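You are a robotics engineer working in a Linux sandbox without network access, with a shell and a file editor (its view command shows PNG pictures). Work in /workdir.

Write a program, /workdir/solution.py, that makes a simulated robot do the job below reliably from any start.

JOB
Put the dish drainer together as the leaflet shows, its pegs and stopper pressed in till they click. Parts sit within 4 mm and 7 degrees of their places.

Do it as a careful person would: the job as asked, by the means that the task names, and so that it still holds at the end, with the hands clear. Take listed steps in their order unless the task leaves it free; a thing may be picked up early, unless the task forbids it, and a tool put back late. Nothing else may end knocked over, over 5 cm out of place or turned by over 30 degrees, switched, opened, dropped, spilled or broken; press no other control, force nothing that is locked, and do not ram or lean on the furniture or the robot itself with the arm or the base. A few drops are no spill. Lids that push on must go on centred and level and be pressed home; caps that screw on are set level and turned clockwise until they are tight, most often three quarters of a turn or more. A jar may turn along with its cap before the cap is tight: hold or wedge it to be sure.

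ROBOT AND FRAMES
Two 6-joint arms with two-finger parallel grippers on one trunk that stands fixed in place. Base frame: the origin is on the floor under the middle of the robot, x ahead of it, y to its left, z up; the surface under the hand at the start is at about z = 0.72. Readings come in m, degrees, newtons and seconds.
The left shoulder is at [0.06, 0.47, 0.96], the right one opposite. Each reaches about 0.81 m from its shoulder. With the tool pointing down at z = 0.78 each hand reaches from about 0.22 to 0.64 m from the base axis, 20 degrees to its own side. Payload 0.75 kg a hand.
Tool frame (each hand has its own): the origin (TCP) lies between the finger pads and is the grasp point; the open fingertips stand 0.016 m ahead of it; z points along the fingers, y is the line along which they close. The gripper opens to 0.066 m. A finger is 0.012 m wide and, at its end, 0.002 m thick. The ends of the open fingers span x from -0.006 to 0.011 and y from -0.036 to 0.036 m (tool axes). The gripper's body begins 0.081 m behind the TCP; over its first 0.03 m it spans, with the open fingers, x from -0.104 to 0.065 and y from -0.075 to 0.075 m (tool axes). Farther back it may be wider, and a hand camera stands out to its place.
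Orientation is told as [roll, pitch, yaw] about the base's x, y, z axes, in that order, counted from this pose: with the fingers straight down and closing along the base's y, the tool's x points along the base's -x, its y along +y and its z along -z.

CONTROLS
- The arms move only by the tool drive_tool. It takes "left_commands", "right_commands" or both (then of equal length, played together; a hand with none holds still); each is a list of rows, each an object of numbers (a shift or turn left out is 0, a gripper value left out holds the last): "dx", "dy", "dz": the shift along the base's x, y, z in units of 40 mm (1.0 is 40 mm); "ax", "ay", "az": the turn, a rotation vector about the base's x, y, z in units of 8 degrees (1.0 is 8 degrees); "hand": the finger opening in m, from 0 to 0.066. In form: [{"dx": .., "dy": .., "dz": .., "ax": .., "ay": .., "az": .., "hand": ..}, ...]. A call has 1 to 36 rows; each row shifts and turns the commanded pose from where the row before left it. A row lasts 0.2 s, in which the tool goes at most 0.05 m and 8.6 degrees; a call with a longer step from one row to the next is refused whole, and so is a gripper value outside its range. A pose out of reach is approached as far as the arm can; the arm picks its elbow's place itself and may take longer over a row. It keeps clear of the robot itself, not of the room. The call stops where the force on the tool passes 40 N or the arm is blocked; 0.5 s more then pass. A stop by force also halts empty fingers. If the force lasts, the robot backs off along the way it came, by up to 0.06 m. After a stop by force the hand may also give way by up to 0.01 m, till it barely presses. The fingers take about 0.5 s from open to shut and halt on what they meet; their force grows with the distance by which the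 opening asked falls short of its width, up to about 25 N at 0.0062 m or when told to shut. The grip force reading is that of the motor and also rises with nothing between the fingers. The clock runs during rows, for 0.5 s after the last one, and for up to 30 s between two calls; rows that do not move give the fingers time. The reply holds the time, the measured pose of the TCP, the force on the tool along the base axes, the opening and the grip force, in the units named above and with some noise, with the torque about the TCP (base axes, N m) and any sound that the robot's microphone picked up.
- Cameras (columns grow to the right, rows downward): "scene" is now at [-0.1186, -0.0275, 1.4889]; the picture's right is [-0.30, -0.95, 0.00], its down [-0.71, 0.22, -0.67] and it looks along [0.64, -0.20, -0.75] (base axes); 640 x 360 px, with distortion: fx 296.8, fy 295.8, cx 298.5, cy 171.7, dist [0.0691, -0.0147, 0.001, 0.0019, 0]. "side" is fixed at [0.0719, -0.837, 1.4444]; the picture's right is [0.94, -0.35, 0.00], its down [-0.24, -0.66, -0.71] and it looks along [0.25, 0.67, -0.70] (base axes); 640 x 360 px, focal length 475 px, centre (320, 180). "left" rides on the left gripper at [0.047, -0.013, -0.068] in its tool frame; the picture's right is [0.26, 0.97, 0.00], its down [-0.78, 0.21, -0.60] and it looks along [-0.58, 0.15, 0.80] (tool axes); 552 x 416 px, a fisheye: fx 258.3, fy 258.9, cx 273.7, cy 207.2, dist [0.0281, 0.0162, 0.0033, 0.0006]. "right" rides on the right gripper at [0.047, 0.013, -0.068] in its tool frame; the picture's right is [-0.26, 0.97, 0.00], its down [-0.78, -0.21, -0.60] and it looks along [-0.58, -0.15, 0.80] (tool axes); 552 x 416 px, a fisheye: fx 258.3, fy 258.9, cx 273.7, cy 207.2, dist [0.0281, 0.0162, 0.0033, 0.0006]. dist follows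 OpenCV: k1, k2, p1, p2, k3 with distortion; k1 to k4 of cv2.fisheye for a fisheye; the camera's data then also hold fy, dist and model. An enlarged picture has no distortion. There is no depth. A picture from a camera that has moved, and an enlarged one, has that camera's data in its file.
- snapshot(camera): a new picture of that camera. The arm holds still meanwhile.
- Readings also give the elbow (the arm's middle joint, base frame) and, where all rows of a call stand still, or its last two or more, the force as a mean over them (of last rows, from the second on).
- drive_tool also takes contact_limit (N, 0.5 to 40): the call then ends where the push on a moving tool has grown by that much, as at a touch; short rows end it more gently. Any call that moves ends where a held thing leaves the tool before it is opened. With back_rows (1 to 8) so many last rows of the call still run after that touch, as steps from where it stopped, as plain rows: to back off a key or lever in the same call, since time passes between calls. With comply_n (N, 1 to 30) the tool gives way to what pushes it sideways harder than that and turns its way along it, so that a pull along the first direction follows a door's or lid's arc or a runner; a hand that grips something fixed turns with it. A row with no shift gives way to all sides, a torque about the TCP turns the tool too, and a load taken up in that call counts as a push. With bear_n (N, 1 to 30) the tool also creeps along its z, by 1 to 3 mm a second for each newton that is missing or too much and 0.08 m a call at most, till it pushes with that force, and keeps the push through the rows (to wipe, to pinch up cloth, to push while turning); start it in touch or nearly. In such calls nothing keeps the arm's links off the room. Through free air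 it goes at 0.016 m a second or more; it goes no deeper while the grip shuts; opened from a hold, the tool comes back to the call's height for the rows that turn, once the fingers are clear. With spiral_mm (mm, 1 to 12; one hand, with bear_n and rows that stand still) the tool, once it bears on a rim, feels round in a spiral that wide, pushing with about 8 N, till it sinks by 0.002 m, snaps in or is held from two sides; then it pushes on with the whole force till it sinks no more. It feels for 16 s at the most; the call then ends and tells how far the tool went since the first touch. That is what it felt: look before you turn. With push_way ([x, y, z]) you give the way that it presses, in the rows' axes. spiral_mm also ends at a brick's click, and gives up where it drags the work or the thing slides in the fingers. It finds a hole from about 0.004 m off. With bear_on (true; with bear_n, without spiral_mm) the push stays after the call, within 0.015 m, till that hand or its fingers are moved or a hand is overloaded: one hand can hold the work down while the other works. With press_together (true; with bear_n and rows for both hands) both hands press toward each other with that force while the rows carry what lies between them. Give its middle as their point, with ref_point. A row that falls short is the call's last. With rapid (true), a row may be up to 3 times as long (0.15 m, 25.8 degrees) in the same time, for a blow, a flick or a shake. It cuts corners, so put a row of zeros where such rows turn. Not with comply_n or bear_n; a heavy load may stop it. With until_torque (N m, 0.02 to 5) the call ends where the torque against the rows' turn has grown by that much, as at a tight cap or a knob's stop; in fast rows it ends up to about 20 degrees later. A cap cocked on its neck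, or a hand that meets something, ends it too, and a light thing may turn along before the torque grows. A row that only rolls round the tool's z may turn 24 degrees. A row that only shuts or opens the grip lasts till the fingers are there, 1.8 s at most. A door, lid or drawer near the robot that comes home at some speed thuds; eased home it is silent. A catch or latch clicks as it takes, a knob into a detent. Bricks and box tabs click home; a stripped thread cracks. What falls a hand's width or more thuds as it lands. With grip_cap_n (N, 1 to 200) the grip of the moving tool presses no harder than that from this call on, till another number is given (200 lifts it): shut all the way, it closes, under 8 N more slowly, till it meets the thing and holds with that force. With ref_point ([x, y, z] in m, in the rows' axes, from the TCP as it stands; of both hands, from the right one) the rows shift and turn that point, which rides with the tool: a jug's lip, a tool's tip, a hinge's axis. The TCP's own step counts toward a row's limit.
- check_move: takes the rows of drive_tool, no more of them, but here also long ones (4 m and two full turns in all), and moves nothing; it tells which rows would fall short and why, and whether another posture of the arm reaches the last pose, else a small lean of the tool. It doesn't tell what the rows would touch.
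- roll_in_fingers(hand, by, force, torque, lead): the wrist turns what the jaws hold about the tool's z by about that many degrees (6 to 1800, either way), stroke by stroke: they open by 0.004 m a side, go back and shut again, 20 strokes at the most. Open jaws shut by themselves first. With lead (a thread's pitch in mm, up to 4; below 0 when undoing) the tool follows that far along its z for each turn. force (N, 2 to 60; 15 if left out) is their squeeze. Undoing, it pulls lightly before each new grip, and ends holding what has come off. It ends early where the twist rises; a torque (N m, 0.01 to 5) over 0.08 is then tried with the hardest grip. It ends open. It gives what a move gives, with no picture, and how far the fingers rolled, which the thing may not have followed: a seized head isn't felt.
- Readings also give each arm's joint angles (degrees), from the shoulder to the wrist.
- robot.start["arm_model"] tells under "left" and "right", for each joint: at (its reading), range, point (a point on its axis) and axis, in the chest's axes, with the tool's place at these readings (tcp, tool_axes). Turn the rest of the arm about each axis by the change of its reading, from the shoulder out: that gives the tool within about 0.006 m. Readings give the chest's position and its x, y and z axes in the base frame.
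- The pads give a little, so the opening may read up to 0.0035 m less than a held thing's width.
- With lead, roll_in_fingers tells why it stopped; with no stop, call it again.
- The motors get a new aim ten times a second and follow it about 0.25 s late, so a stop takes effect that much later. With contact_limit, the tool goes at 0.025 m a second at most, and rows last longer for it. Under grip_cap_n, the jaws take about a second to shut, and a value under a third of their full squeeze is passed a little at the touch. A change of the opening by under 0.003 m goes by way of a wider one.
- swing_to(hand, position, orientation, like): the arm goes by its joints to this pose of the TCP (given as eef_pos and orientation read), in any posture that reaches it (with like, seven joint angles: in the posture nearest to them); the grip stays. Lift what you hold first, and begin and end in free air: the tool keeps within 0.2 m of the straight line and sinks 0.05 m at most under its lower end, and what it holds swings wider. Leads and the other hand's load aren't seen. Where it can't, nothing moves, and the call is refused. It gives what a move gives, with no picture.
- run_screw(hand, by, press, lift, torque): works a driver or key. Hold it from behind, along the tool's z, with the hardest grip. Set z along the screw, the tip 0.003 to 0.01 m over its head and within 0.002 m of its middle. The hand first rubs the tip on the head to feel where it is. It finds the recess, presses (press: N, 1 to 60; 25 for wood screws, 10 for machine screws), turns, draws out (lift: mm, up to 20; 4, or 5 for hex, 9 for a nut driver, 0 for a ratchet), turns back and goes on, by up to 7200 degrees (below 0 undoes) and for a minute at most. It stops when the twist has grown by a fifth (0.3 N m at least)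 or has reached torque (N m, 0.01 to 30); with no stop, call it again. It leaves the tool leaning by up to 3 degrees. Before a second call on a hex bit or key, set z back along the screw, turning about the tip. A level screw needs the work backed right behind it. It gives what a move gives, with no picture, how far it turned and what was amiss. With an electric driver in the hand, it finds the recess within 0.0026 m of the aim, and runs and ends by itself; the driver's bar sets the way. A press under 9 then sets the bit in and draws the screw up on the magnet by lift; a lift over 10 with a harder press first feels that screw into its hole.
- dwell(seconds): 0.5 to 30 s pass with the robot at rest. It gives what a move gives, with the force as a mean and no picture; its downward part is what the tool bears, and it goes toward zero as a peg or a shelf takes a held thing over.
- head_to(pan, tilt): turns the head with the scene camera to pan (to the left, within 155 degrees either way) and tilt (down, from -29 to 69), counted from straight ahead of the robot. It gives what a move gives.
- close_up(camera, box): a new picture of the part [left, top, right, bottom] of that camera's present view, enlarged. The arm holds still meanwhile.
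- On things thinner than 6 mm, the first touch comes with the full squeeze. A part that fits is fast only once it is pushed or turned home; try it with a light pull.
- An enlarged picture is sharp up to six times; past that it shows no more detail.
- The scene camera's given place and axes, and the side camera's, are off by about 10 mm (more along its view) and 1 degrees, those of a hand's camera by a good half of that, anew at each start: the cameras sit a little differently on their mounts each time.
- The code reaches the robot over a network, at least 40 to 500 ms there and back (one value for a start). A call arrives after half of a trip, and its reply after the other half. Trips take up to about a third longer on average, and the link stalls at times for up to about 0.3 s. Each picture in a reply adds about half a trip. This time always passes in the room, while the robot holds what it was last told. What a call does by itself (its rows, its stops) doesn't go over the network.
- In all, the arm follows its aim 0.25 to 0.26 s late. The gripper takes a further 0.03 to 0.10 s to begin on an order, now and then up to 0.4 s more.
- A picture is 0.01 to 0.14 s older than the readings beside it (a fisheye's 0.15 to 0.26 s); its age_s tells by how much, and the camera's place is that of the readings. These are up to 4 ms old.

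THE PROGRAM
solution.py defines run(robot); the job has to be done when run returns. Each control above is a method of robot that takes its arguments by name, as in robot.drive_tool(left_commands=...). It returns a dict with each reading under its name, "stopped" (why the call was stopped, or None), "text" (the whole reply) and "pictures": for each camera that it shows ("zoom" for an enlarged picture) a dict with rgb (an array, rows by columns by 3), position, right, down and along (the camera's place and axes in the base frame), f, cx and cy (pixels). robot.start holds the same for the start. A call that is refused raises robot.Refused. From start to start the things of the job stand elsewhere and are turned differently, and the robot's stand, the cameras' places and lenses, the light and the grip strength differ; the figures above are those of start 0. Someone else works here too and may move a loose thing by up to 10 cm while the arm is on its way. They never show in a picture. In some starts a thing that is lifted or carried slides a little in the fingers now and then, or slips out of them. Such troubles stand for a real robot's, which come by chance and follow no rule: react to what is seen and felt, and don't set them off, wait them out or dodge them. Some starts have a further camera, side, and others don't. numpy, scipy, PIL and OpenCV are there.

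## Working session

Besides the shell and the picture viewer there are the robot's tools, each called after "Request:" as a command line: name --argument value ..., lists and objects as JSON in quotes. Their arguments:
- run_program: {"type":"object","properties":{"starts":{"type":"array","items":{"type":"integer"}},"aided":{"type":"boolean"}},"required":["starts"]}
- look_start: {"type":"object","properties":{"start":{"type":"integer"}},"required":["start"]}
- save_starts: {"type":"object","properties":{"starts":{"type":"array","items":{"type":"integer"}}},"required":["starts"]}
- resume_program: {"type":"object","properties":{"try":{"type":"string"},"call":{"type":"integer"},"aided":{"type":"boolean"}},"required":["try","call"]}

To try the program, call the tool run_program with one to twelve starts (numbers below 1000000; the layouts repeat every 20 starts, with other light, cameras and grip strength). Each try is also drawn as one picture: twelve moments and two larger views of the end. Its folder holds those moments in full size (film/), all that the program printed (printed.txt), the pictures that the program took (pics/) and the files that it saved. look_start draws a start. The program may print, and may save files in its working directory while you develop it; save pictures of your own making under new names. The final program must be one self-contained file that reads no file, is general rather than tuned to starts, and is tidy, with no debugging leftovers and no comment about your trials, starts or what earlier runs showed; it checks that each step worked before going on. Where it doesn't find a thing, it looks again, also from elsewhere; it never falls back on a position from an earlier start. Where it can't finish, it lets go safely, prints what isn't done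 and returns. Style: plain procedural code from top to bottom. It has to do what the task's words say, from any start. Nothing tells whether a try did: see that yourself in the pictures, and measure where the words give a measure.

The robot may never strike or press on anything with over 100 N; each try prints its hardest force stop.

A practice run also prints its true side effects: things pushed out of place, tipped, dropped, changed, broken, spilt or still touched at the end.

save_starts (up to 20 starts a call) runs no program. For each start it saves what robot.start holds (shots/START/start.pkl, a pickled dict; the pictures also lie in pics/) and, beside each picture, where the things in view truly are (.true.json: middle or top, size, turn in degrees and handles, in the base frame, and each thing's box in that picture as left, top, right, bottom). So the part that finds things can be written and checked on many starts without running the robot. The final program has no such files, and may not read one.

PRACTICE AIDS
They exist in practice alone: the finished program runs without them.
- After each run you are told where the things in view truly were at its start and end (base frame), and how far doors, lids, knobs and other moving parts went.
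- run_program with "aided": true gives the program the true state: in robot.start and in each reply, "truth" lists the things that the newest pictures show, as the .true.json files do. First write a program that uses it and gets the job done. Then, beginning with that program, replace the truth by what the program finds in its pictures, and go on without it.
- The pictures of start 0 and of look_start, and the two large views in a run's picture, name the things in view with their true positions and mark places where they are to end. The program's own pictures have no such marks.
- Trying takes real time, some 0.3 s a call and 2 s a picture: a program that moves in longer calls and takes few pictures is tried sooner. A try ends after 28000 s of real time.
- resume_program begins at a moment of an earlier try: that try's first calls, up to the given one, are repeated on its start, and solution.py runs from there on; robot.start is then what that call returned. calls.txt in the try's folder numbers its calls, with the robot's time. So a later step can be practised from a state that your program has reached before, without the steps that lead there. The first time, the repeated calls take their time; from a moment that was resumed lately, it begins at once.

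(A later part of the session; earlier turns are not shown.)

```bash
cd /workdir; cat src/c_models.py src/d_vision.py
```

```text
# ---------------------------------------------------------------- the kit and the hands
# The world frame lies where the tray first stands: x away from the robot, y to its left, z = 0 on the work board.
# A part's origin is the middle of its lower end. Sizes are in mm where they are scaled by MM.

FLOOR, TABLE = 5 * MM, -10 * MM
CHANNELS = np.array([[-78, 40], [22, 40]]) * MM
RECESS, DRAIN = np.array([35.9, -116]) * MM, np.array([-70.1, -116]) * MM
SOCKETS = np.array([[77.9, -40], [77.9, 40], [77.9, 120]]) * MM
HOLES = (np.arange(6) - 2.5) * 34 * MM


def walls(centre, length, width, thick, top):
    """The four walls round a pocket, and the edges of their top."""
    solids = [box((centre[0] + s * (length + thick) / 2, centre[1], top / 2), (thick, width + 2 * thick, top))
              for s in (1, -1)]
    solids += [box((centre[0], centre[1] + s * (width + thick) / 2, top / 2), (length + 2 * thick, thick, top))
               for s in (1, -1)]
    return solids, [marks(rounded(length, width, 0, top, centre), STEP, False),
                    marks(rounded(length + 2 * thick, width + 2 * thick, 0, top, centre), STEP, True)]


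def collar(centre, outer, inner, top):
    return ([lathe([(outer, 0), (outer, top)], centre, 16)],
            [marks(circle(outer, top, centre), STEP, True), marks(circle(inner, top, centre, 24), LIGHT, False)])


def tray_shape():
    pieces = [walls(c, *np.array([25.15, 221.15, 3.5, 13.5]) * MM) for c in CHANNELS]
    pieces += [walls(RECESS, *np.array([101.2, 57.2, 3.65, 18.9]) * MM)]
    pieces += [collar(DRAIN, *np.array([15.1, 10.35, 13]) * MM)]
    pieces += [collar(c, *np.array([10.5, 6.2, 25]) * MM) for c in SOCKETS]
    rim = walls((0, 0), *np.array([212, 312, 4, 12]) * MM)[0]
    return shape(rim + [s for solids, _ in pieces for s in solids], [e for _, edges in pieces for e in edges])


def stopper_shape():
    solids = [lathe(p) * MM for p in ([(8.7, 0), (10.1, 1.5), (10.1, 7)], [(15.25, 7), (15.25, 9.2)],
                                      [(7.1, 9.2), (7.6, 27), (5.4, 28.7)])]
    return shape(solids, [outline(s, TEAL, MM) for s in solids])


def rail_shape():
    solid = box((0, 0, 12), (24, 220, 24)) * MM
    holes = [marks(circle(2.95 * MM, 24 * MM, (0, y), 16), LIGHT, False) for y in HOLES]
    return shape([solid], [outline(solid, WOOD)] + holes)


def hoop_shape(kind=PLAIN):
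    a = np.linspace(0, np.pi / 2, 6)
    half = np.vstack([[50, 0, 0], np.c_[26 + 24 * np.cos(a), 0 * a, 71 + 24 * np.sin(a)]]) * MM
    return shape(*tube(np.vstack([half, half[::-1] * [-1, 1, 1]]), 2.5 * MM, kind))


def peg_shape():
    shaft = lathe([(5.8, 0), (5.8, 104.6)]) * MM
    cap = lathe([(6.95, 104.6), (6.95, 119), (5.6, 122.5), (3.2, 123.6)]) * MM
    return shape([shaft, cap], [outline(shaft, WOOD), outline(cap, TEAL)], blur=.15 * MM)


def cup_shape():
    rings = (95.8, 51.8, 5.3, 0), (99.2, 55.2, 7, 1.7), (100, 56, 7, 94.5), (99, 55, 6.5, 95)
    hull = np.vstack([rounded(*ring) for ring in rings]) * MM
    mouth = marks(rounded(94, 50, 4, 95) * MM, LIGHT, False)
    sides = walls((0, 0), *np.array([94, 50, 3, 95]) * MM)[0]
    return dict(shape([hull], [outline(hull, TEAL), mouth], blur=.2 * MM), cloud=shape(sides)['cloud'])


def divider_shape(kind=PLAIN):
    side = np.vstack([rounded(49, 224, 12, 0)[:12, :2], [[-24.5, 0], [24.5, 0]]])
    solid = np.vstack([np.c_[np.full(len(side), s), side] for s in (1.35, -1.35)]) * MM
    return shape([solid], [outline(solid, kind)])


def finger_shape(side):
    """In the tool frame of a shut hand."""
    tip = [[-3.4, 0, 16], [6.9, 0, 16], [-3.4, 2, 16], [6.4, 2, 16]]
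    middle = [[-23.5, 5.57, -40], [17, 5.57, -40], [-16, 26, -40], [18, 26, -40]]
    back = [[x, y, -81] for x in (-30, 24) for y in (5.57, 34)]
    solids = [np.array(s) * [1, side, 1] * MM for s in (tip + middle, middle + back)]
    edges = outline(solids[0], LIGHT, MM)
    edges[:, 12:15] *= -1
    return shape(solids, [edges[edges[:, 2] > -35 * MM]], 8 * MM, slack=1.2 * MM)


def palm_shape(side):
    solids = [box((0, 0, -96), (74, 150, 30)), box((49, 13 * side, -88), (44, 46, 44)),
              box((-62, 0, -138), (86, 50, 64)), box((0, 0, -165), (76, 84, 110))]
    return shape([s * MM for s in solids], step=20 * MM, slack=4 * MM)


SHAPES = dict(tray=tray_shape(), stopper=stopper_shape(), rail=rail_shape(), hoop=hoop_shape(), peg=peg_shape(),
              cup=cup_shape(), divider=divider_shape())
SOUGHT = dict(SHAPES, hoop=hoop_shape(GREY), divider=divider_shape(GREY))
HOLDERS = dict(hoop=shape([box((x, 0, 10), (22, 62, 20)) * MM for x in (50, -50)]),
               peg=shape([lathe([(13.5, 0), (13.5, 20)], n=12) * MM]),
               divider=shape([box((0, 0, 10), (22, 62, 20)) * MM]))
BOARD = shape([box((-40, 0, -5), (330, 780, 10)) * MM], step=.1)
LEAFLET = shape([np.array([[x, y, z] for x, z in ((130, -10), (260, -10), (200, 290), (260, 290))
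                           for y in (-190, 190)]) * MM], step=.1)
SURROUNDINGS = shape([box((80, 0, -60), (720, 1500, 100)) * MM, BOARD['points'], LEAFLET['points']], step=.5)
TRAY_FLOOR = shape([box((0, 0, 0), (.22, .32, 2 * FLOOR))], step=.5)
FINGERS = {side: finger_shape(side) for side in (1, -1)}
PALMS = dict(left=palm_shape(-1), right=palm_shape(1))
FOREARM = shape([box((0, 0, 150), (66, 70, 340)) * MM], step=30 * MM, slack=8 * MM)


# ---------------------------------------------------------------- fitting shapes to pictures

def camera_pose(pic):
    u, _, v = np.linalg.svd(np.array([pic['right'], pic['down'], pic['along']], float).T)
    return pose(pic['position'], u @ v)


def project(pic, P):
    """Pixels of points given in the camera's frame."""
    x, y, z = P[..., 0], P[..., 1], P[..., 2]
    if pic.get('model') == 'fisheye':
        k = pic['dist']
        r = np.hypot(x, y) + 1e-12
        t = np.arctan2(r, z)
        s = t * (1 + t ** 2 * (k[0] + t ** 2 * (k[1] + t ** 2 * (k[2] + t ** 2 * k[3])))) / r
        a, b = x * s, y * s
    else:
        z = np.maximum(z, 1e-3)
        a, b = x / z, y / z
        if pic.get('dist') is not None:
            k1, k2, p1, p2, k3 = pic['dist']
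            r = np.minimum(a * a + b * b, 3.0)
            s = 1 + r * (k1 + r * (k2 + r * k3))
            a, b = (a * s + 2 * p1 * a * b + p2 * (r + 2 * a * a),
                    b * s + p1 * (r + 2 * b * b) + 2 * p2 * a * b)
    return np.stack([pic['f'] * a + pic['cx'] - .5, pic.get('fy', pic['f']) * b + pic['cy'] - .5], -1)


def in_picture(pic, uv, margin=4):
    height, width = pic['rgb'].shape[:2]
    inside = ((uv > margin) & (uv < np.array([width, height]) - 1 - margin)).all(-1)
    if pic.get('model') == 'fisheye':
        inside &= np.linalg.norm(uv - [pic['cx'], pic['cy']], axis=-1) < 1.08 * pic['f']
    return inside


def hues(rgb):
    """Brightness, and how teal and how yellow, along the last axis."""
    r, g, b = rgb[..., 0], rgb[..., 1], rgb[..., 2]
    total = r + g + b + 25
    return total, (g + b - 2 * r) / total, (r + g - 2 * b) / total


def smoothed(pic):
    if 'smooth' not in pic:
        pic['smooth'] = cv2.GaussianBlur(np.asarray(pic['rgb'], np.float32), (0, 0), .7)
    return pic['smooth']


def thinned(rows, most):
    return rows[np.linspace(0, len(rows) - 1, min(len(rows), most)).astype(int)]


def is_mark(rows):
    return (rows[:, 6:9] == rows[:, 9:12]).all(1)


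def visible_samples(pic, camera, things, k, most):
    """The edge samples of things[k] that this picture should show."""
    body, T = things[k]
    rows = body['edges']
    eye = apply(inv(T), camera[:3, 3])
    view = unit(eye - rows[:, :3])
    a, b = (rows[:, 6:9] * view).sum(1), (rows[:, 9:12] * view).sum(1)
    keep = np.where(is_mark(rows), a > .15, a * b < 0) & (abs((rows[:, 3:6] * view).sum(1)) < .997)
    rows = rows[keep & ((rows[:, 15] != STEP) | ((rows[:, 12:15] * view).sum(1) < .25))]
    rows[rows[:, 15] == STEP, 15] = LIGHT
    rows = thinned(rows[in_picture(pic, project(pic, apply(inv(camera) @ T, rows[:, :3])))], 2 * most)
    rows = rows[~blocked(body, eye, rows[:, :3], np.where(is_mark(rows), .999, 1e3), -.25 * MM)]
    sight = apply(T, body['middle']) - camera[:3, 3]
    for j, (other, U) in enumerate(things):
        offset = apply(U, other['middle']) - camera[:3, 3]
        nearest = sight * np.clip(offset @ sight / (sight @ sight), 0, 1)
        if j != k and len(rows) and np.linalg.norm(offset - nearest) < other['radius'] + body['radius']:
            to_other = inv(U) @ T
            rows = rows[~blocked(other, apply(to_other, eye), apply(to_other, rows[:, :3]), .995, other['slack'])]
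    return thinned(rows, most)


def view_motions(scene, n, wanted):
    """For each camera and wanted thing: the derivatives of the thing's pose in the camera's frame."""
    def views(x):
        cameras, things = scene(x)
        return {(i, k): inv(camera) @ things[k][1] for i, camera in enumerate(cameras) for k in wanted}

    now, moved = views(np.zeros(n)), [views(1e-3 * e) for e in np.eye(n)]
    return {key: np.array([(m[key] - now[key])[:3] for m in moved]) / 1e-3 for key in now}


def edge_terms(pics, cameras, things, motions, most):
    """For each picture and wanted thing: pixels, normals and the pixels' derivatives."""
    terms = []
    for (i, k), motion in motions.items():
        pic, view = pics[i], inv(cameras[i]) @ things[k][1]
        rows = visible_samples(pic, cameras[i], things, k, most)
        if len(rows) < 3:
            continue
        points = apply(view, rows[:, :3])
        uv = project(pic, points)
        moved = project(pic, points + 1e-3 * (rows[:, :3] @ motion[:, :, :3].transpose(0, 2, 1) + motion[:, None, :, 3]))
        tangent, side = (project(pic, apply(view, rows[:, :3] + 1e-4 * rows[:, c:c + 3])) - uv for c in (3, 12))
        normal = unit(tangent)[:, ::-1] * [1, -1]
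        normal *= np.where((normal * side).sum(1) < 0, -1, 1)[:, None]
        terms.append(dict(pic=pic, view=i, thing=k, uv=uv, normal=normal, kind=rows[:, 15].astype(int),
                          noise=np.hypot(.35, things[k][0]['blur'] * pic['f'] / np.linalg.norm(points, axis=1)),
                          J=(moved - uv) / 1e-3, slope=((moved - uv) * normal).sum(2).T / 1e-3))
    return terms


def edge_offsets(term, radius):
    """For each sample, the way to the best edge along its normal, and that edge's strength."""
    uv, normal, kind = term['uv'], term['normal'], term['kind'][:, None]
    half = int(np.ceil(radius.max())) + 3
    d = np.arange(-half, half + 1)
    line = uv[:, None] + d[:, None] * normal[:, None]
    profile = 0
    for along in (-1.5, 0, 1.5):
        at = (line + along * (normal[:, ::-1] * [1, -1])[:, None]).astype(np.float32)
        profile = profile + cv2.remap(smoothed(term['pic']), at, None, cv2.INTER_LINEAR,
                                      borderMode=cv2.BORDER_REPLICATE) / 3
    total, teal, yellow = hues(profile)
    change = (profile[:, 3:-1] - profile[:, 1:-3]) / 2
    size = np.linalg.norm(change, axis=2) * 3 ** .5
    size = np.where(kind == LIGHT, np.maximum(change.sum(2), 0), size)
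    teal, yellow = teal[:, 4:] - teal[:, :-4], yellow[:, 4:] - yellow[:, :-4]
    gate = np.select([kind == TEAL, kind == WOOD, kind == GREY], [teal / .25, yellow / .06, -yellow / .06], 1)
    contrast = size / total[:, 2:-2]
    strength = (contrast / (contrast + .02) * np.clip(gate, 0, 1))[:, 1:-1]
    before, here, after = size[:, :-2], size[:, 1:-1], size[:, 2:]
    offset = d[3:-3] + np.clip((before - after) / (2 * (before - 2 * here + after) - 1e-9), -.5, .5)
    merit = strength * np.exp(-(offset / radius[:, None]) ** 2) * ((here > before) & (here >= after))
    merit *= abs(offset) <= radius[:, None]
    best = np.arange(len(uv)), merit.argmax(1)
    return offset[best], np.where(merit[best] > 0, strength[best], 0)


def edge_maps(pic, kind, shrink):
    """Edge strength of one kind for twelve directions of the normal, in a smaller picture."""
    key = 'maps', kind, shrink
    if key not in pic:
        fine = max(1, shrink // 2)
        total, teal, yellow = hues(cv2.resize(smoothed(pic), None, fx=1 / fine, fy=1 / fine, interpolation=cv2.INTER_AREA))
        height, width = (np.array(total.shape) + 1) // 2
        cell = np.add.outer(np.arange(total.shape[0]) // 2 * width, np.arange(total.shape[1]) // 2)
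        maps = np.zeros((12, height, width), np.float32)
        layers = {LIGHT: [np.log(total)], TEAL: [teal * .4], WOOD: [yellow], GREY: [-yellow], PLAIN: [np.log(total), yellow]}
        for layer in layers[kind]:
            size, heading = cv2.cartToPolar(cv2.Sobel(layer, -1, 1, 0) / 8, cv2.Sobel(layer, -1, 0, 1) / 8)
            edge = size > .003
            index = (heading[edge] * 6 / np.pi + .5).astype(int) % 12 * (height * width) + cell[edge]
            strength = (size[edge] - .003) / (size[edge] + .02) / 4
            np.maximum(maps, np.bincount(index, strength, maps.size).reshape(maps.shape), out=maps)
        if kind == PLAIN:
            maps = maps + np.roll(maps, 6, 0)
        maps = np.array([cv2.GaussianBlur(maps[k] + .4 * (maps[k - 1] + maps[k - 11]), (0, 0), .7) for k in range(12)])
        pic[key] = (np.sqrt(np.minimum(maps, 1)) * 255).astype(np.uint8)
    return pic[key]


def map_scores(term, steps, shrink):
    """The summed edge strength at a term's samples after each of these steps of the unknowns."""
    direction = np.round(np.arctan2(term['normal'][:, 1], term['normal'][:, 0]) * 6 / np.pi).astype(int) % 12
    steps, score = np.c_[steps, np.ones(len(steps))].astype(np.float32), 0
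    for kind in np.unique(term['kind']):
        maps, chosen = edge_maps(term['pic'], kind, shrink), term['kind'] == kind
        start = (term['uv'][chosen] + .5) / shrink - .5 + np.outer(direction[chosen], [0, maps.shape[1]])
        at = steps @ np.r_[term['J'][:, chosen] / shrink, [start]].reshape(steps.shape[1], -1).astype(np.float32)
        strength = cv2.remap(maps.reshape(-1, maps.shape[2]), at.reshape(len(steps), -1, 2), None, cv2.INTER_LINEAR)
        score = score + strength.sum(1) / 255
    return score


def rough_search(terms, x):
    """A random search round x, from coarse to fine, for the best overall match of edges."""
    slope = np.concatenate([t['slope'] for t in terms])
    strengths, axes = np.linalg.eigh(slope.T @ slope / len(slope))
    pixels = np.sqrt(np.maximum(strengths, 1e-9))
    shrink = int(2 ** np.clip(np.round(np.log2(pixels.max() / 3)), 1, 4))
    crowd = RNG.normal(size=(1500, len(x))) * 1.1 * (pixels > .4 * shrink) @ axes.T
    crowd[0] = 0
    while True:
        for narrow in (1.0, .6, .4):
            score = sum(map_scores(t, crowd, shrink) for t in terms) / len(slope)
            best = crowd[np.argsort(.002 * ((x + crowd) ** 2).sum(1) - score)[:30]]
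            step = np.minimum(narrow * shrink * .7 / pixels, .5 * narrow)
            crowd = np.r_[best, np.repeat(best, 10, 0) + RNG.normal(size=(300, len(x))) * step @ axes.T]
        if shrink <= 2:
            return x + best[0]
        shrink //= 2


def fit(pics, scene, root, wanted, rough=True, start=None):
    """Fits the unknowns of scene(x) -> (camera poses, things) to the pictures.

    root is the square root of their covariance beforehand. Gives x, its new root, and for each
    wanted thing how many of its samples lie on an edge and how many were looked at."""
    z = np.zeros(root.shape[1]) if start is None else np.linalg.lstsq(root, start, rcond=None)[0]
    motions = view_motions(lambda step: scene(root @ (z + step)), len(z), wanted)
    terms = edge_terms(pics, *scene(root @ z), motions, 130) if rough else []
    if terms:
        z = rough_search(terms, z)
    information = np.eye(len(z))
    for radius in (6, 4, 2.5, 2):
        terms = edge_terms(pics, *scene(root @ z), motions, 350)
        if not terms:
            break
        for t in terms:
            t['offset'], t['strength'] = edge_offsets(t, radius * t['noise'] / .45)
        A, offset, strength, noise = (np.concatenate([t[k] for t in terms]) for k in ('slope', 'offset', 'strength', 'noise'))
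        step = np.zeros(len(z))
        for width in (2.0, 1.4, 1.0, .7):
            miss = (offset - A @ step) / noise
            weight = .15 * strength ** 2 / noise ** 2 / (1 + (miss / (width * radius)) ** 2) ** 2
            information = A.T @ (A * weight[:, None]) + np.eye(len(z))
            step = np.linalg.solve(information, A.T @ (weight * offset) - z)
        z = z + step
        for t in terms:
            t['miss'] = t['offset'] - t['slope'] @ step
            t['good'] = (abs(t['miss']) < 2.2 * t['noise']) & (t['strength'] > .25)
    good, seen = (np.array([sum(count(t['good']) for t in terms if t['thing'] == k) for k in wanted])
                  for count in (np.count_nonzero, len))
    return dict(x=root @ z, root=root @ np.linalg.cholesky(np.linalg.inv(information)), odd=np.linalg.norm(z),
                good=good, seen=seen, share=good / np.maximum(seen, 1), terms=terms)


def mosaic(tiles):
    """One wide picture from enlarged pictures of the same camera."""
    f = tiles[0]['f']
    low = np.min([[-t['cx'] * f / t['f'], -t['cy'] * f / t['f']] for t in tiles], 0)
    high = np.max([(np.array(t['rgb'].shape[1::-1]) - [t['cx'], t['cy']]) * f / t['f'] for t in tiles], 0)
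    size = tuple(int(v) for v in high - low)
    total, weights = np.zeros((*size[::-1], 3), np.float32), np.zeros((*size[::-1], 1), np.float32)
    for t in tiles:
        s = f / t['f']
        M = np.c_[s * np.eye(2), -low - .5 - s * (np.array([t['cx'], t['cy']]) - .5)]
        rows, columns = (np.minimum(np.arange(n), np.arange(n)[::-1]) for n in t['rgb'].shape[:2])
        weight = cv2.warpAffine(np.minimum.outer(rows, columns).astype(np.float32), M, size)[..., None]
        total += weight * cv2.warpAffine(np.ascontiguousarray(t['rgb']), M, size, flags=cv2.INTER_CUBIC,
                                         borderMode=cv2.BORDER_REPLICATE)
        weights += weight
    return dict(tiles[0], rgb=(total / (weights + 1e-6)).astype(np.uint8), cx=-low[0], cy=-low[1])
```

```bash
cd /workdir; cat src/e_arm.py src/f_belief.py
```

```text
# ---------------------------------------------------------------- the arms

HANDS = 'left', 'right'
OTHER = dict(left='right', right='left')
SIDE = dict(left=1, right=-1)
UPPER_ARM, KINK, FOREARM_LENGTH, HAND_LENGTH = np.hypot(.0595, .3), np.arctan2(.0595, .3), .3, .1998
LOWEST = np.array([-120, -70, 25, -140, 12, -168]) * DEG
HIGHEST = np.array([120, 67, 162, 140, 118, 168]) * DEG
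STIFFNESS = np.array([43, 265, 227, 10, 37, 10.])
DOWN = np.diag([-1., 1, -1])
WIDE = 66 * MM

STATE = {}
ARMS = {hand: {} for hand in HANDS}


def about(axis, a):
    """Rotation matrices about the x (0), y (1) or z (2) axis."""
    R = np.zeros((*np.shape(a), 3, 3))
    i, j = (axis + 1) % 3, (axis + 2) % 3
    R[..., axis, axis] = 1
    R[..., i, i] = R[..., j, j] = np.cos(a)
    R[..., j, i] = np.sin(a)
    R[..., i, j] = -np.sin(a)
    return R


def shoulder(hand):
    return np.array([.06, .47 * SIDE[hand], .96])


def chain(hand, q):
    """In the robot's frame: the tool's pose, the forearm's pose, and a point and the axis of each joint."""
    waist = about(2, q[0])
    upper = waist @ about(1, q[1])
    fore = upper @ about(1, q[2]) @ about(2, q[3])
    tool = fore @ about(1, q[4]) @ about(2, q[5])
    root = shoulder(hand)
    elbow = root + upper @ [.0595, 0, .3]
    wrist = elbow + fore[:, 2] * FOREARM_LENGTH
    return (pose(wrist + tool[:, 2] * HAND_LENGTH, tool), pose(elbow, fore),
            np.array([root, root, elbow, wrist, wrist, wrist]),
            np.array([EZ, waist[:, 1], waist[:, 1], fore[:, 2], fore[:, 1], tool[:, 2]]))


def jacobian(hand, q):
    T, _, points, axes = chain(hand, q)
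    return np.vstack([np.cross(axes, T[:3, 3] - points).T, axes.T])


def solve_joints(hand, T):
    """Joint angles for poses in the robot's frame; out of reach, the elbow comes out straight."""
    w = T[..., :3, 3] - T[..., :3, 2] * HAND_LENGTH - shoulder(hand)
    c = ((w ** 2).sum(-1) - UPPER_ARM ** 2 - FOREARM_LENGTH ** 2) / (2 * UPPER_ARM * FOREARM_LENGTH)
    bend = np.arccos(np.clip(c, -1, 1))
    waist = np.arctan2(w[..., 1], w[..., 0])
    upper = (np.arctan2(np.hypot(w[..., 0], w[..., 1]), w[..., 2])
             - np.arctan2(FOREARM_LENGTH * np.sin(bend), UPPER_ARM + FOREARM_LENGTH * np.cos(bend)))
    M = about(1, -upper - bend) @ about(2, -waist) @ T[..., :3, :3]
    return np.stack([waist, upper - KINK, bend + KINK, np.arctan2(M[..., 1, 2], M[..., 0, 2]),
                     np.arccos(np.clip(M[..., 2, 2], -1, 1)), np.arctan2(M[..., 2, 1], -M[..., 2, 0])], -1)


def loads(hand, q):
    """The torque of the arm's own weight at each joint."""
    T, _, points, axes = chain(hand, q)
    masses = (points[2], 1.0, 2), (points[3], 1.0, 3), (T[:3, 3], .3, 6)
    torque = np.zeros(6)
    for point, mass, n in masses:
        lever = point - points[:n]
        torque[:n] += 9.81 * mass * (axes[:n, 1] * lever[:, 0] - axes[:n, 0] * lever[:, 1])
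    return torque


def lead(hand, q, way):
    """How far each joint's aim must lie from q, for it to rest there (way 0) or to move up to it (1, -1)."""
    load = loads(hand, q)
    friction = np.array([.18, .52, .02, .15, .19, .17]) + np.array([0, .08, .1, .4, .2, 0]) * abs(load)
    up, down = ARMS[hand]['learnt']
    return ((friction * way - np.array([0, .175, .12, .6, .28, 0]) * load) * DEG
            + (up + down) / 2 + way * (up - down) / 2)


def read_pose(reply, hand):
    roll, pitch, yaw = np.radians(reply[hand + '_orientation'])
    return pose(reply[hand + '_eef_pos'], about(2, yaw) @ about(1, pitch) @ about(0, roll) @ DOWN)


def take_readings(reply):
    """Notes each arm's joint angles, made finer by the reading of its pose, its opening, and any click."""
    for hand in HANDS:
        q = np.radians(np.delete(reply[hand + '_joint angles'], 2))
        q[[0, 3, 5]] *= -SIDE[hand]
        weight = np.r_[[1 / (.1 * MM)] * 3, [1 / (.1 * DEG)] * 3]
        A = np.vstack([jacobian(hand, q) * weight[:, None], np.eye(6) / (.05 * DEG)])
        miss = difference(read_pose(reply, hand), chain(hand, q)[0])
        q += np.linalg.lstsq(A, np.r_[miss * weight, np.zeros(6)], rcond=None)[0]
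        ARMS[hand].update(q=q, opening=reply[hand + '_gripper_width'])
    STATE['snapped'] = STATE.get('snapped') or 'snap' in str(reply.get('heard'))
    return reply


def swing(hand, q):
    """Goes through free air by the robot's own means, after which the commanded pose is known."""
    aim = chain(hand, q + lead(hand, q, 0))[0]
    R = aim[:3, :3] @ DOWN
    angles = np.degrees([np.arctan2(R[2, 1], R[2, 2]), -np.arcsin(R[2, 0]), np.arctan2(R[1, 0], R[0, 0])])
    like = np.degrees(np.insert(q * np.where([1, 0, 0, 1, 0, 1], -SIDE[hand], 1), 2, 0))
    take_readings(STATE['robot'].swing_to(hand=hand, position=aim[:3, 3].tolist(), orientation=angles.tolist(),
                                          like=like.tolist()))
    ARMS[hand].update(aim=aim, aim_known=True)


def send(hand, aims, opening=None):
    """Commands these joint angles, a row each. The fingers narrow at the start, or widen at the end."""
    arm, rows, poses = ARMS[hand], [], [ARMS[hand]['aim']]
    for q in aims:
        step = difference(chain(hand, q)[0], poses[-1])
        n = int(max(np.linalg.norm(step[:3]) / .048, np.linalg.norm(step[3:]) / (8.3 * DEG))) + 1
        for _ in range(n):
            values = np.r_[step[:3] / .04, step[3:] / (8 * DEG)] / n
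            rows.append(dict(zip(('dx', 'dy', 'dz', 'ax', 'ay', 'az'), values.tolist())))
            poses.append(nudged(poses[-1], step / n))
    if opening is not None:
        rows[0 if opening < arm['opening'] else max(0, len(rows) - 5)]['hand'] = float(opening)
    for i in range(0, len(rows), 36):
        reply = take_readings(STATE['robot'].drive_tool(**{hand + '_commands': rows[i:i + 36]}))
        arm['aim'] = poses[min(i + 36, len(rows))]
        if reply['stopped']:
            arm.update(aim=chain(hand, arm['q'] + lead(hand, arm['q'], 0))[0], aim_known=False)
            raise Trouble(f"the {hand} arm was stopped: {reply['stopped']}")


def follow(hand, path, opening=None, free=True):
    """Drives the joints along a path, making up for sag and friction, and leaves them at ease."""
    arm = ARMS[hand]
    steps = np.diff(np.vstack([arm['q'], path]), axis=0)
    ways = np.sign(steps) * (abs(steps).sum(0) > .05 * DEG)
    aims = [q + lead(hand, q, way) for q, way in zip(path, ways)]
    send(hand, aims + aims[-1:] * 3 + [path[-1] + lead(hand, path[-1], 0)], opening)
    miss = path[-1] - arm['q']
    if free and arm['aim_known'] and abs(miss).max() < 1.5 * DEG:
        arm['learnt'] += .35 * np.clip(miss, -.4 * DEG, .4 * DEG) * [ways[-1] > 0, ways[-1] < 0]


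def joint_line(hand, a, b, pace=1.0):
    """Rows of joint angles from a to b that start and end gently."""
    tools = [chain(hand, a + (b - a) * t)[0] for t in np.linspace(0, 1, 7)]
    steps = np.array([difference(u, v) for u, v in zip(tools, tools[1:])])
    rows = max(np.linalg.norm(steps[:, :3], axis=1).max() * 6 / .03,
               np.linalg.norm(steps[:, 3:], axis=1).max() * 6 / (6.5 * DEG), abs(b - a).max() / (7 * DEG))
    speed = np.ones(int(rows / pace) + 3)
    speed[[0, -1]], speed[[1, -2]] = .25, .65
    return a + (b - a) * (np.cumsum(speed) / speed.sum())[:, None]


# ---------------------------------------------------------------- what the program believes
# The poses of the robot, its cameras and the parts, and the errors of the arms' readings, are
# the unknowns of one Kalman filter that every picture corrects.

VALUES, SLOTS, PARTS, FIXTURES = {}, {}, {}, []
DRIFT = np.array([.25, .25, .3, .5, .5, .5]) * DEG


def pose_spread(shift, turn, lever=(0, 0, 0)):
    """The root of a pose's covariance, where it turns about a point at lever from its origin."""
    root = spread(np.broadcast_to(shift, 3) * MM, np.broadcast_to(turn, 3) * DEG)
    root[:3] += np.cross(lever, root[3:].T).T
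    return root


def doubt(name, root):
    STATE['cov'][SLOTS[name], SLOTS[name]] += root @ root.T


def believe(name, value, root):
    """Sets an unknown afresh."""
    if name not in SLOTS:
        cov = STATE.get('cov', np.zeros((0, 0)))
        SLOTS[name] = slice(len(cov), len(cov) + len(root))
        STATE['cov'] = np.pad(cov, (0, len(root)))
    VALUES[name] = value
    STATE['cov'][SLOTS[name]] = STATE['cov'][:, SLOTS[name]] = 0
    doubt(name, root)


def corrected(x):
    values = dict(VALUES)
    for name, slot in SLOTS.items():
        if x[slot].any():
            values[name] = nudged(values[name], x[slot]) if values[name].ndim == 2 else values[name] + x[slot]
    return values


def start_beliefs(start):
    take_readings(start)
    believe('robot', np.eye(4), pose_spread(0, 0))
    believe('tray', np.eye(4), pose_spread(0, 0))
    believe('scene camera', np.eye(4), pose_spread(12, 1.2))
    for hand in HANDS:
        mount = inv(chain(hand, ARMS[hand]['q'])[0]) @ camera_pose(start['pictures'][hand])
        ARMS[hand].update(mount=mount, learnt=np.zeros((2, 6)), looked=ARMS[hand]['q'], holds=None, grip=None,
                          unsure=False, failed=[], calibrated=False, aim_known=False)
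        believe(hand + ' camera', mount, pose_spread(4.5, .6))
        believe(hand + ' tool', np.eye(4), pose_spread(3, 1.2))
        believe(hand + ' joints', np.zeros(12), spread(np.array([1.2, 1, 1.2, 3, 2.5, 2.5, 0, .08, .15, 1.5, 1.5, 0]) * DEG))
        believe(hand + ' drift', np.zeros(6), spread(DRIFT))


def joint_errors(hand, q, values):
    joints = values[hand + ' joints']
    return joints[:6] + joints[6:] * loads(hand, q) + values[hand + ' drift']


def arm_poses(hand, q=None, values=VALUES):
    """Where the tool and the forearm truly are when the joints read q."""
    q = ARMS[hand]['q'] if q is None else q
    tool, forearm = chain(hand, q + joint_errors(hand, q, values))[:2]
    return values['robot'] @ tool @ values[hand + ' tool'], values['robot'] @ forearm


def tool_pose(hand, q=None):
    return arm_poses(hand, q)[0]


def joints_for(hand, T):
    """The readings at which the tool truly is at T; of many poses at once, less exactly."""
    true = solve_joints(hand, inv(VALUES['robot']) @ T @ inv(VALUES[hand + ' tool']))
    if true.ndim > 1:
        return true - joint_errors(hand, ARMS[hand]['q'], VALUES)
    return true - joint_errors(hand, true - joint_errors(hand, true, VALUES), VALUES)


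def holder_of(name):
    return next((hand for hand in HANDS if ARMS[hand]['holds'] == name), None)


def place(name, values=VALUES):
    """A part's pose in the world. Its unknown is its pose in the hand that holds it, or on the tray once seated."""
    hand = holder_of(name)
    if hand:
        return arm_poses(hand, values=values)[0] @ values[name]
    return values['tray'] @ values[name] if PARTS[name]['seat'] else values[name]


def ground_gap(points, far=.03):
    """How far the nearest of these points is from the table, the board, the leaflet and the tray's floor."""
    return min(clearance(SURROUNDINGS, points, far).min(), clearance(TRAY_FLOOR, apply(inv(VALUES['tray']), points), far).min())


def hand_bodies(hand, tool, opening):
    bodies = {f'{hand} finger {side}': (FINGERS[side], tool @ pose(EY * side * opening / 2)) for side in (1, -1)}
    return {**bodies, hand + ' palm': (PALMS[hand], tool)}


def world(values=VALUES):
    """The pose of each camera, and the shape and pose of each body."""
    cameras = dict(scene=values['robot'] @ STATE['head'] @ values['scene camera'])
    bodies = {'board': (BOARD, np.eye(4)), **{f'holder {i}': fixture for i, fixture in enumerate(FIXTURES)}}
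    bodies.update({name: (SHAPES[part['kind']], place(name, values)) for name, part in PARTS.items() if part['known']})
    for hand in HANDS:
        tool, forearm = arm_poses(hand, values=values)
        cameras[hand] = tool @ values[hand + ' camera']
        bodies.update(hand_bodies(hand, tool, ARMS[hand]['opening']))
        bodies[hand + ' forearm'] = FOREARM, forearm
    return cameras, bodies


def let_time_pass():
    """The readings' errors change as the joints move, and no picture is quite exact."""
    for hand in HANDS:
        arm, slot = ARMS[hand], SLOTS[hand + ' drift']
        moved = abs(arm['q'] - arm['looked'])
        kept = np.exp(-(moved + .25 * moved.max()) / (20 * DEG))
        VALUES[hand + ' drift'] = VALUES[hand + ' drift'] * kept
        STATE['cov'][slot] *= kept[:, None]
        STATE['cov'][:, slot] *= kept
        doubt(hand + ' drift', spread(np.hypot(DRIFT * np.sqrt(1 - kept ** 2), .01 * DEG)))
        doubt(hand + ' camera', pose_spread(.03, .02))
        arm['looked'] = arm['q']
    doubt('scene camera', pose_spread(.03, .003))


def take_picture(camera, points=None):
    """A picture of a camera, enlarged round the given points of the world."""
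    full = STATE['robot'].start['pictures'][camera]
    size = np.array(full['rgb'].shape[1::-1])
    low, high = np.zeros(2), size
    if points is not None:
        uv = np.clip(project(full, apply(inv(world()[0][camera]), points)), 0, size)
        half = np.clip(np.ptp(uv, axis=0) / 2 + 5, size / 12, size / 2)
        middle = np.clip((uv.min(0) + uv.max(0)) / 2, half, size - half)
        low, high = middle - half, middle + half
    if camera != 'scene' and ((high - low) / size).max() > .7:
        pic = STATE['robot'].snapshot(camera=camera)['pictures'][camera]
    else:
        frame = [int(v) for v in (*low, *high)]
        pic = STATE['robot'].close_up(camera=camera, box=frame)['pictures']['zoom']
    if camera != 'scene':
        ARMS[camera]['q'] = solve_joints(camera, camera_pose(pic) @ inv(ARMS[camera]['mount']))
    return dict(pic, camera=camera)


def setting(pics, names):
    """The scene as a function of the unknowns, and the root of that share of their covariance which shows in it."""
    def scene(x):
        cameras, bodies = world(corrected(x))
        return ([cameras[pic['camera']] for pic in pics],
                [bodies[name] for name in names] + [body for name, body in bodies.items() if name not in names])

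    def poses(x):
        cameras, bodies = scene(x)
        return [inv(camera) @ T for camera in cameras for _, T in bodies[:len(names)]]

    cov = STATE['cov']
    now = poses(np.zeros(len(cov)))
    H = np.zeros((6 * len(now), len(cov)))
    hands = {pic['camera'] for pic in pics} | {holder_of(name) for name in names}
    for name, slot in SLOTS.items():
        if name in ('robot', 'tray', *names) or name.split()[0] in hands:
            for i in range(slot.start, slot.stop):
                moved = poses(1e-5 * (np.arange(len(cov)) == i))
                H[:, i] = np.concatenate([difference(a, b) for a, b in zip(moved, now)]) / 1e-5
    H *= np.tile([1, 1, 1, .1, .1, .1], len(now))[:, None]
    variances, axes = np.linalg.eigh(H @ cov @ H.T)
    keep = variances > (.02 * MM) ** 2
    return scene, cov @ H.T @ axes[:, keep] / np.sqrt(variances[keep])


def match(pics, names):
    """Fits the named bodies to the pictures: close by, by a search, and one after the other, till it goes well."""
    scene, root = setting(pics, names)
    wanted = list(range(len(names)))

    def one_by_one():
        x, narrowed = np.zeros(len(root)), root
        for k in wanted:
            for i, pic in enumerate(pics):
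                def single(dx):
                    cameras, bodies = scene(x + dx)
                    return cameras[i:i + 1], bodies
                step = fit([pic], single, narrowed, [k])
                if step['share'][0] > .5 and step['good'][0] > 25:
                    x, narrowed = x + step['x'], step['root']
        return x

    def goes_well(result):
        return all(t['good'].mean() > (.45 if names[t['thing']] == 'tray' else .62) or len(t['good']) < 40
                   for t in result['terms']) and result['odd'] < 4 and result['share'].min() > .55

    best = fit(pics, scene, root, wanted, False)
    if not goes_well(best) or best['share'].max() < .8:
        best = max(best, fit(pics, scene, root, wanted), key=lambda r: r['good'].sum())
    if not goes_well(best) and len(pics) * len(names) > 1:
        best = max(best, fit(pics, scene, root, wanted, False, one_by_one()), key=lambda r: r['good'].sum())
    return dict(best, before=root)


def accept(result):
    VALUES.update(corrected(result['x']))
    cov = STATE['cov'] - result['before'] @ result['before'].T + result['root'] @ result['root'].T
    STATE['cov'] = (cov + cov.T) / 2


def absorb(pics, names):
    """Corrects the beliefs by the pictures, unless a body in plain view isn't where it should be.

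    Gives for each name whether the body was 'seen', 'hidden' or 'amiss'."""
    let_time_pass()
    verdict = dict.fromkeys(names, 'hidden')
    while names:
        result = match(pics, names)
        merit = result['share'] * np.minimum(1, result['good'] / 20)
        worst = merit.argmin()
        if merit[worst] >= .5:
            accept(result)
            return {**verdict, **dict.fromkeys(names, 'seen')}
        if result['seen'][worst] > (120 if names[worst] == 'tray' else 45):
            return {**verdict, names[worst]: 'amiss'}
        names = [name for name in names if name != names[worst]]
    return verdict
```

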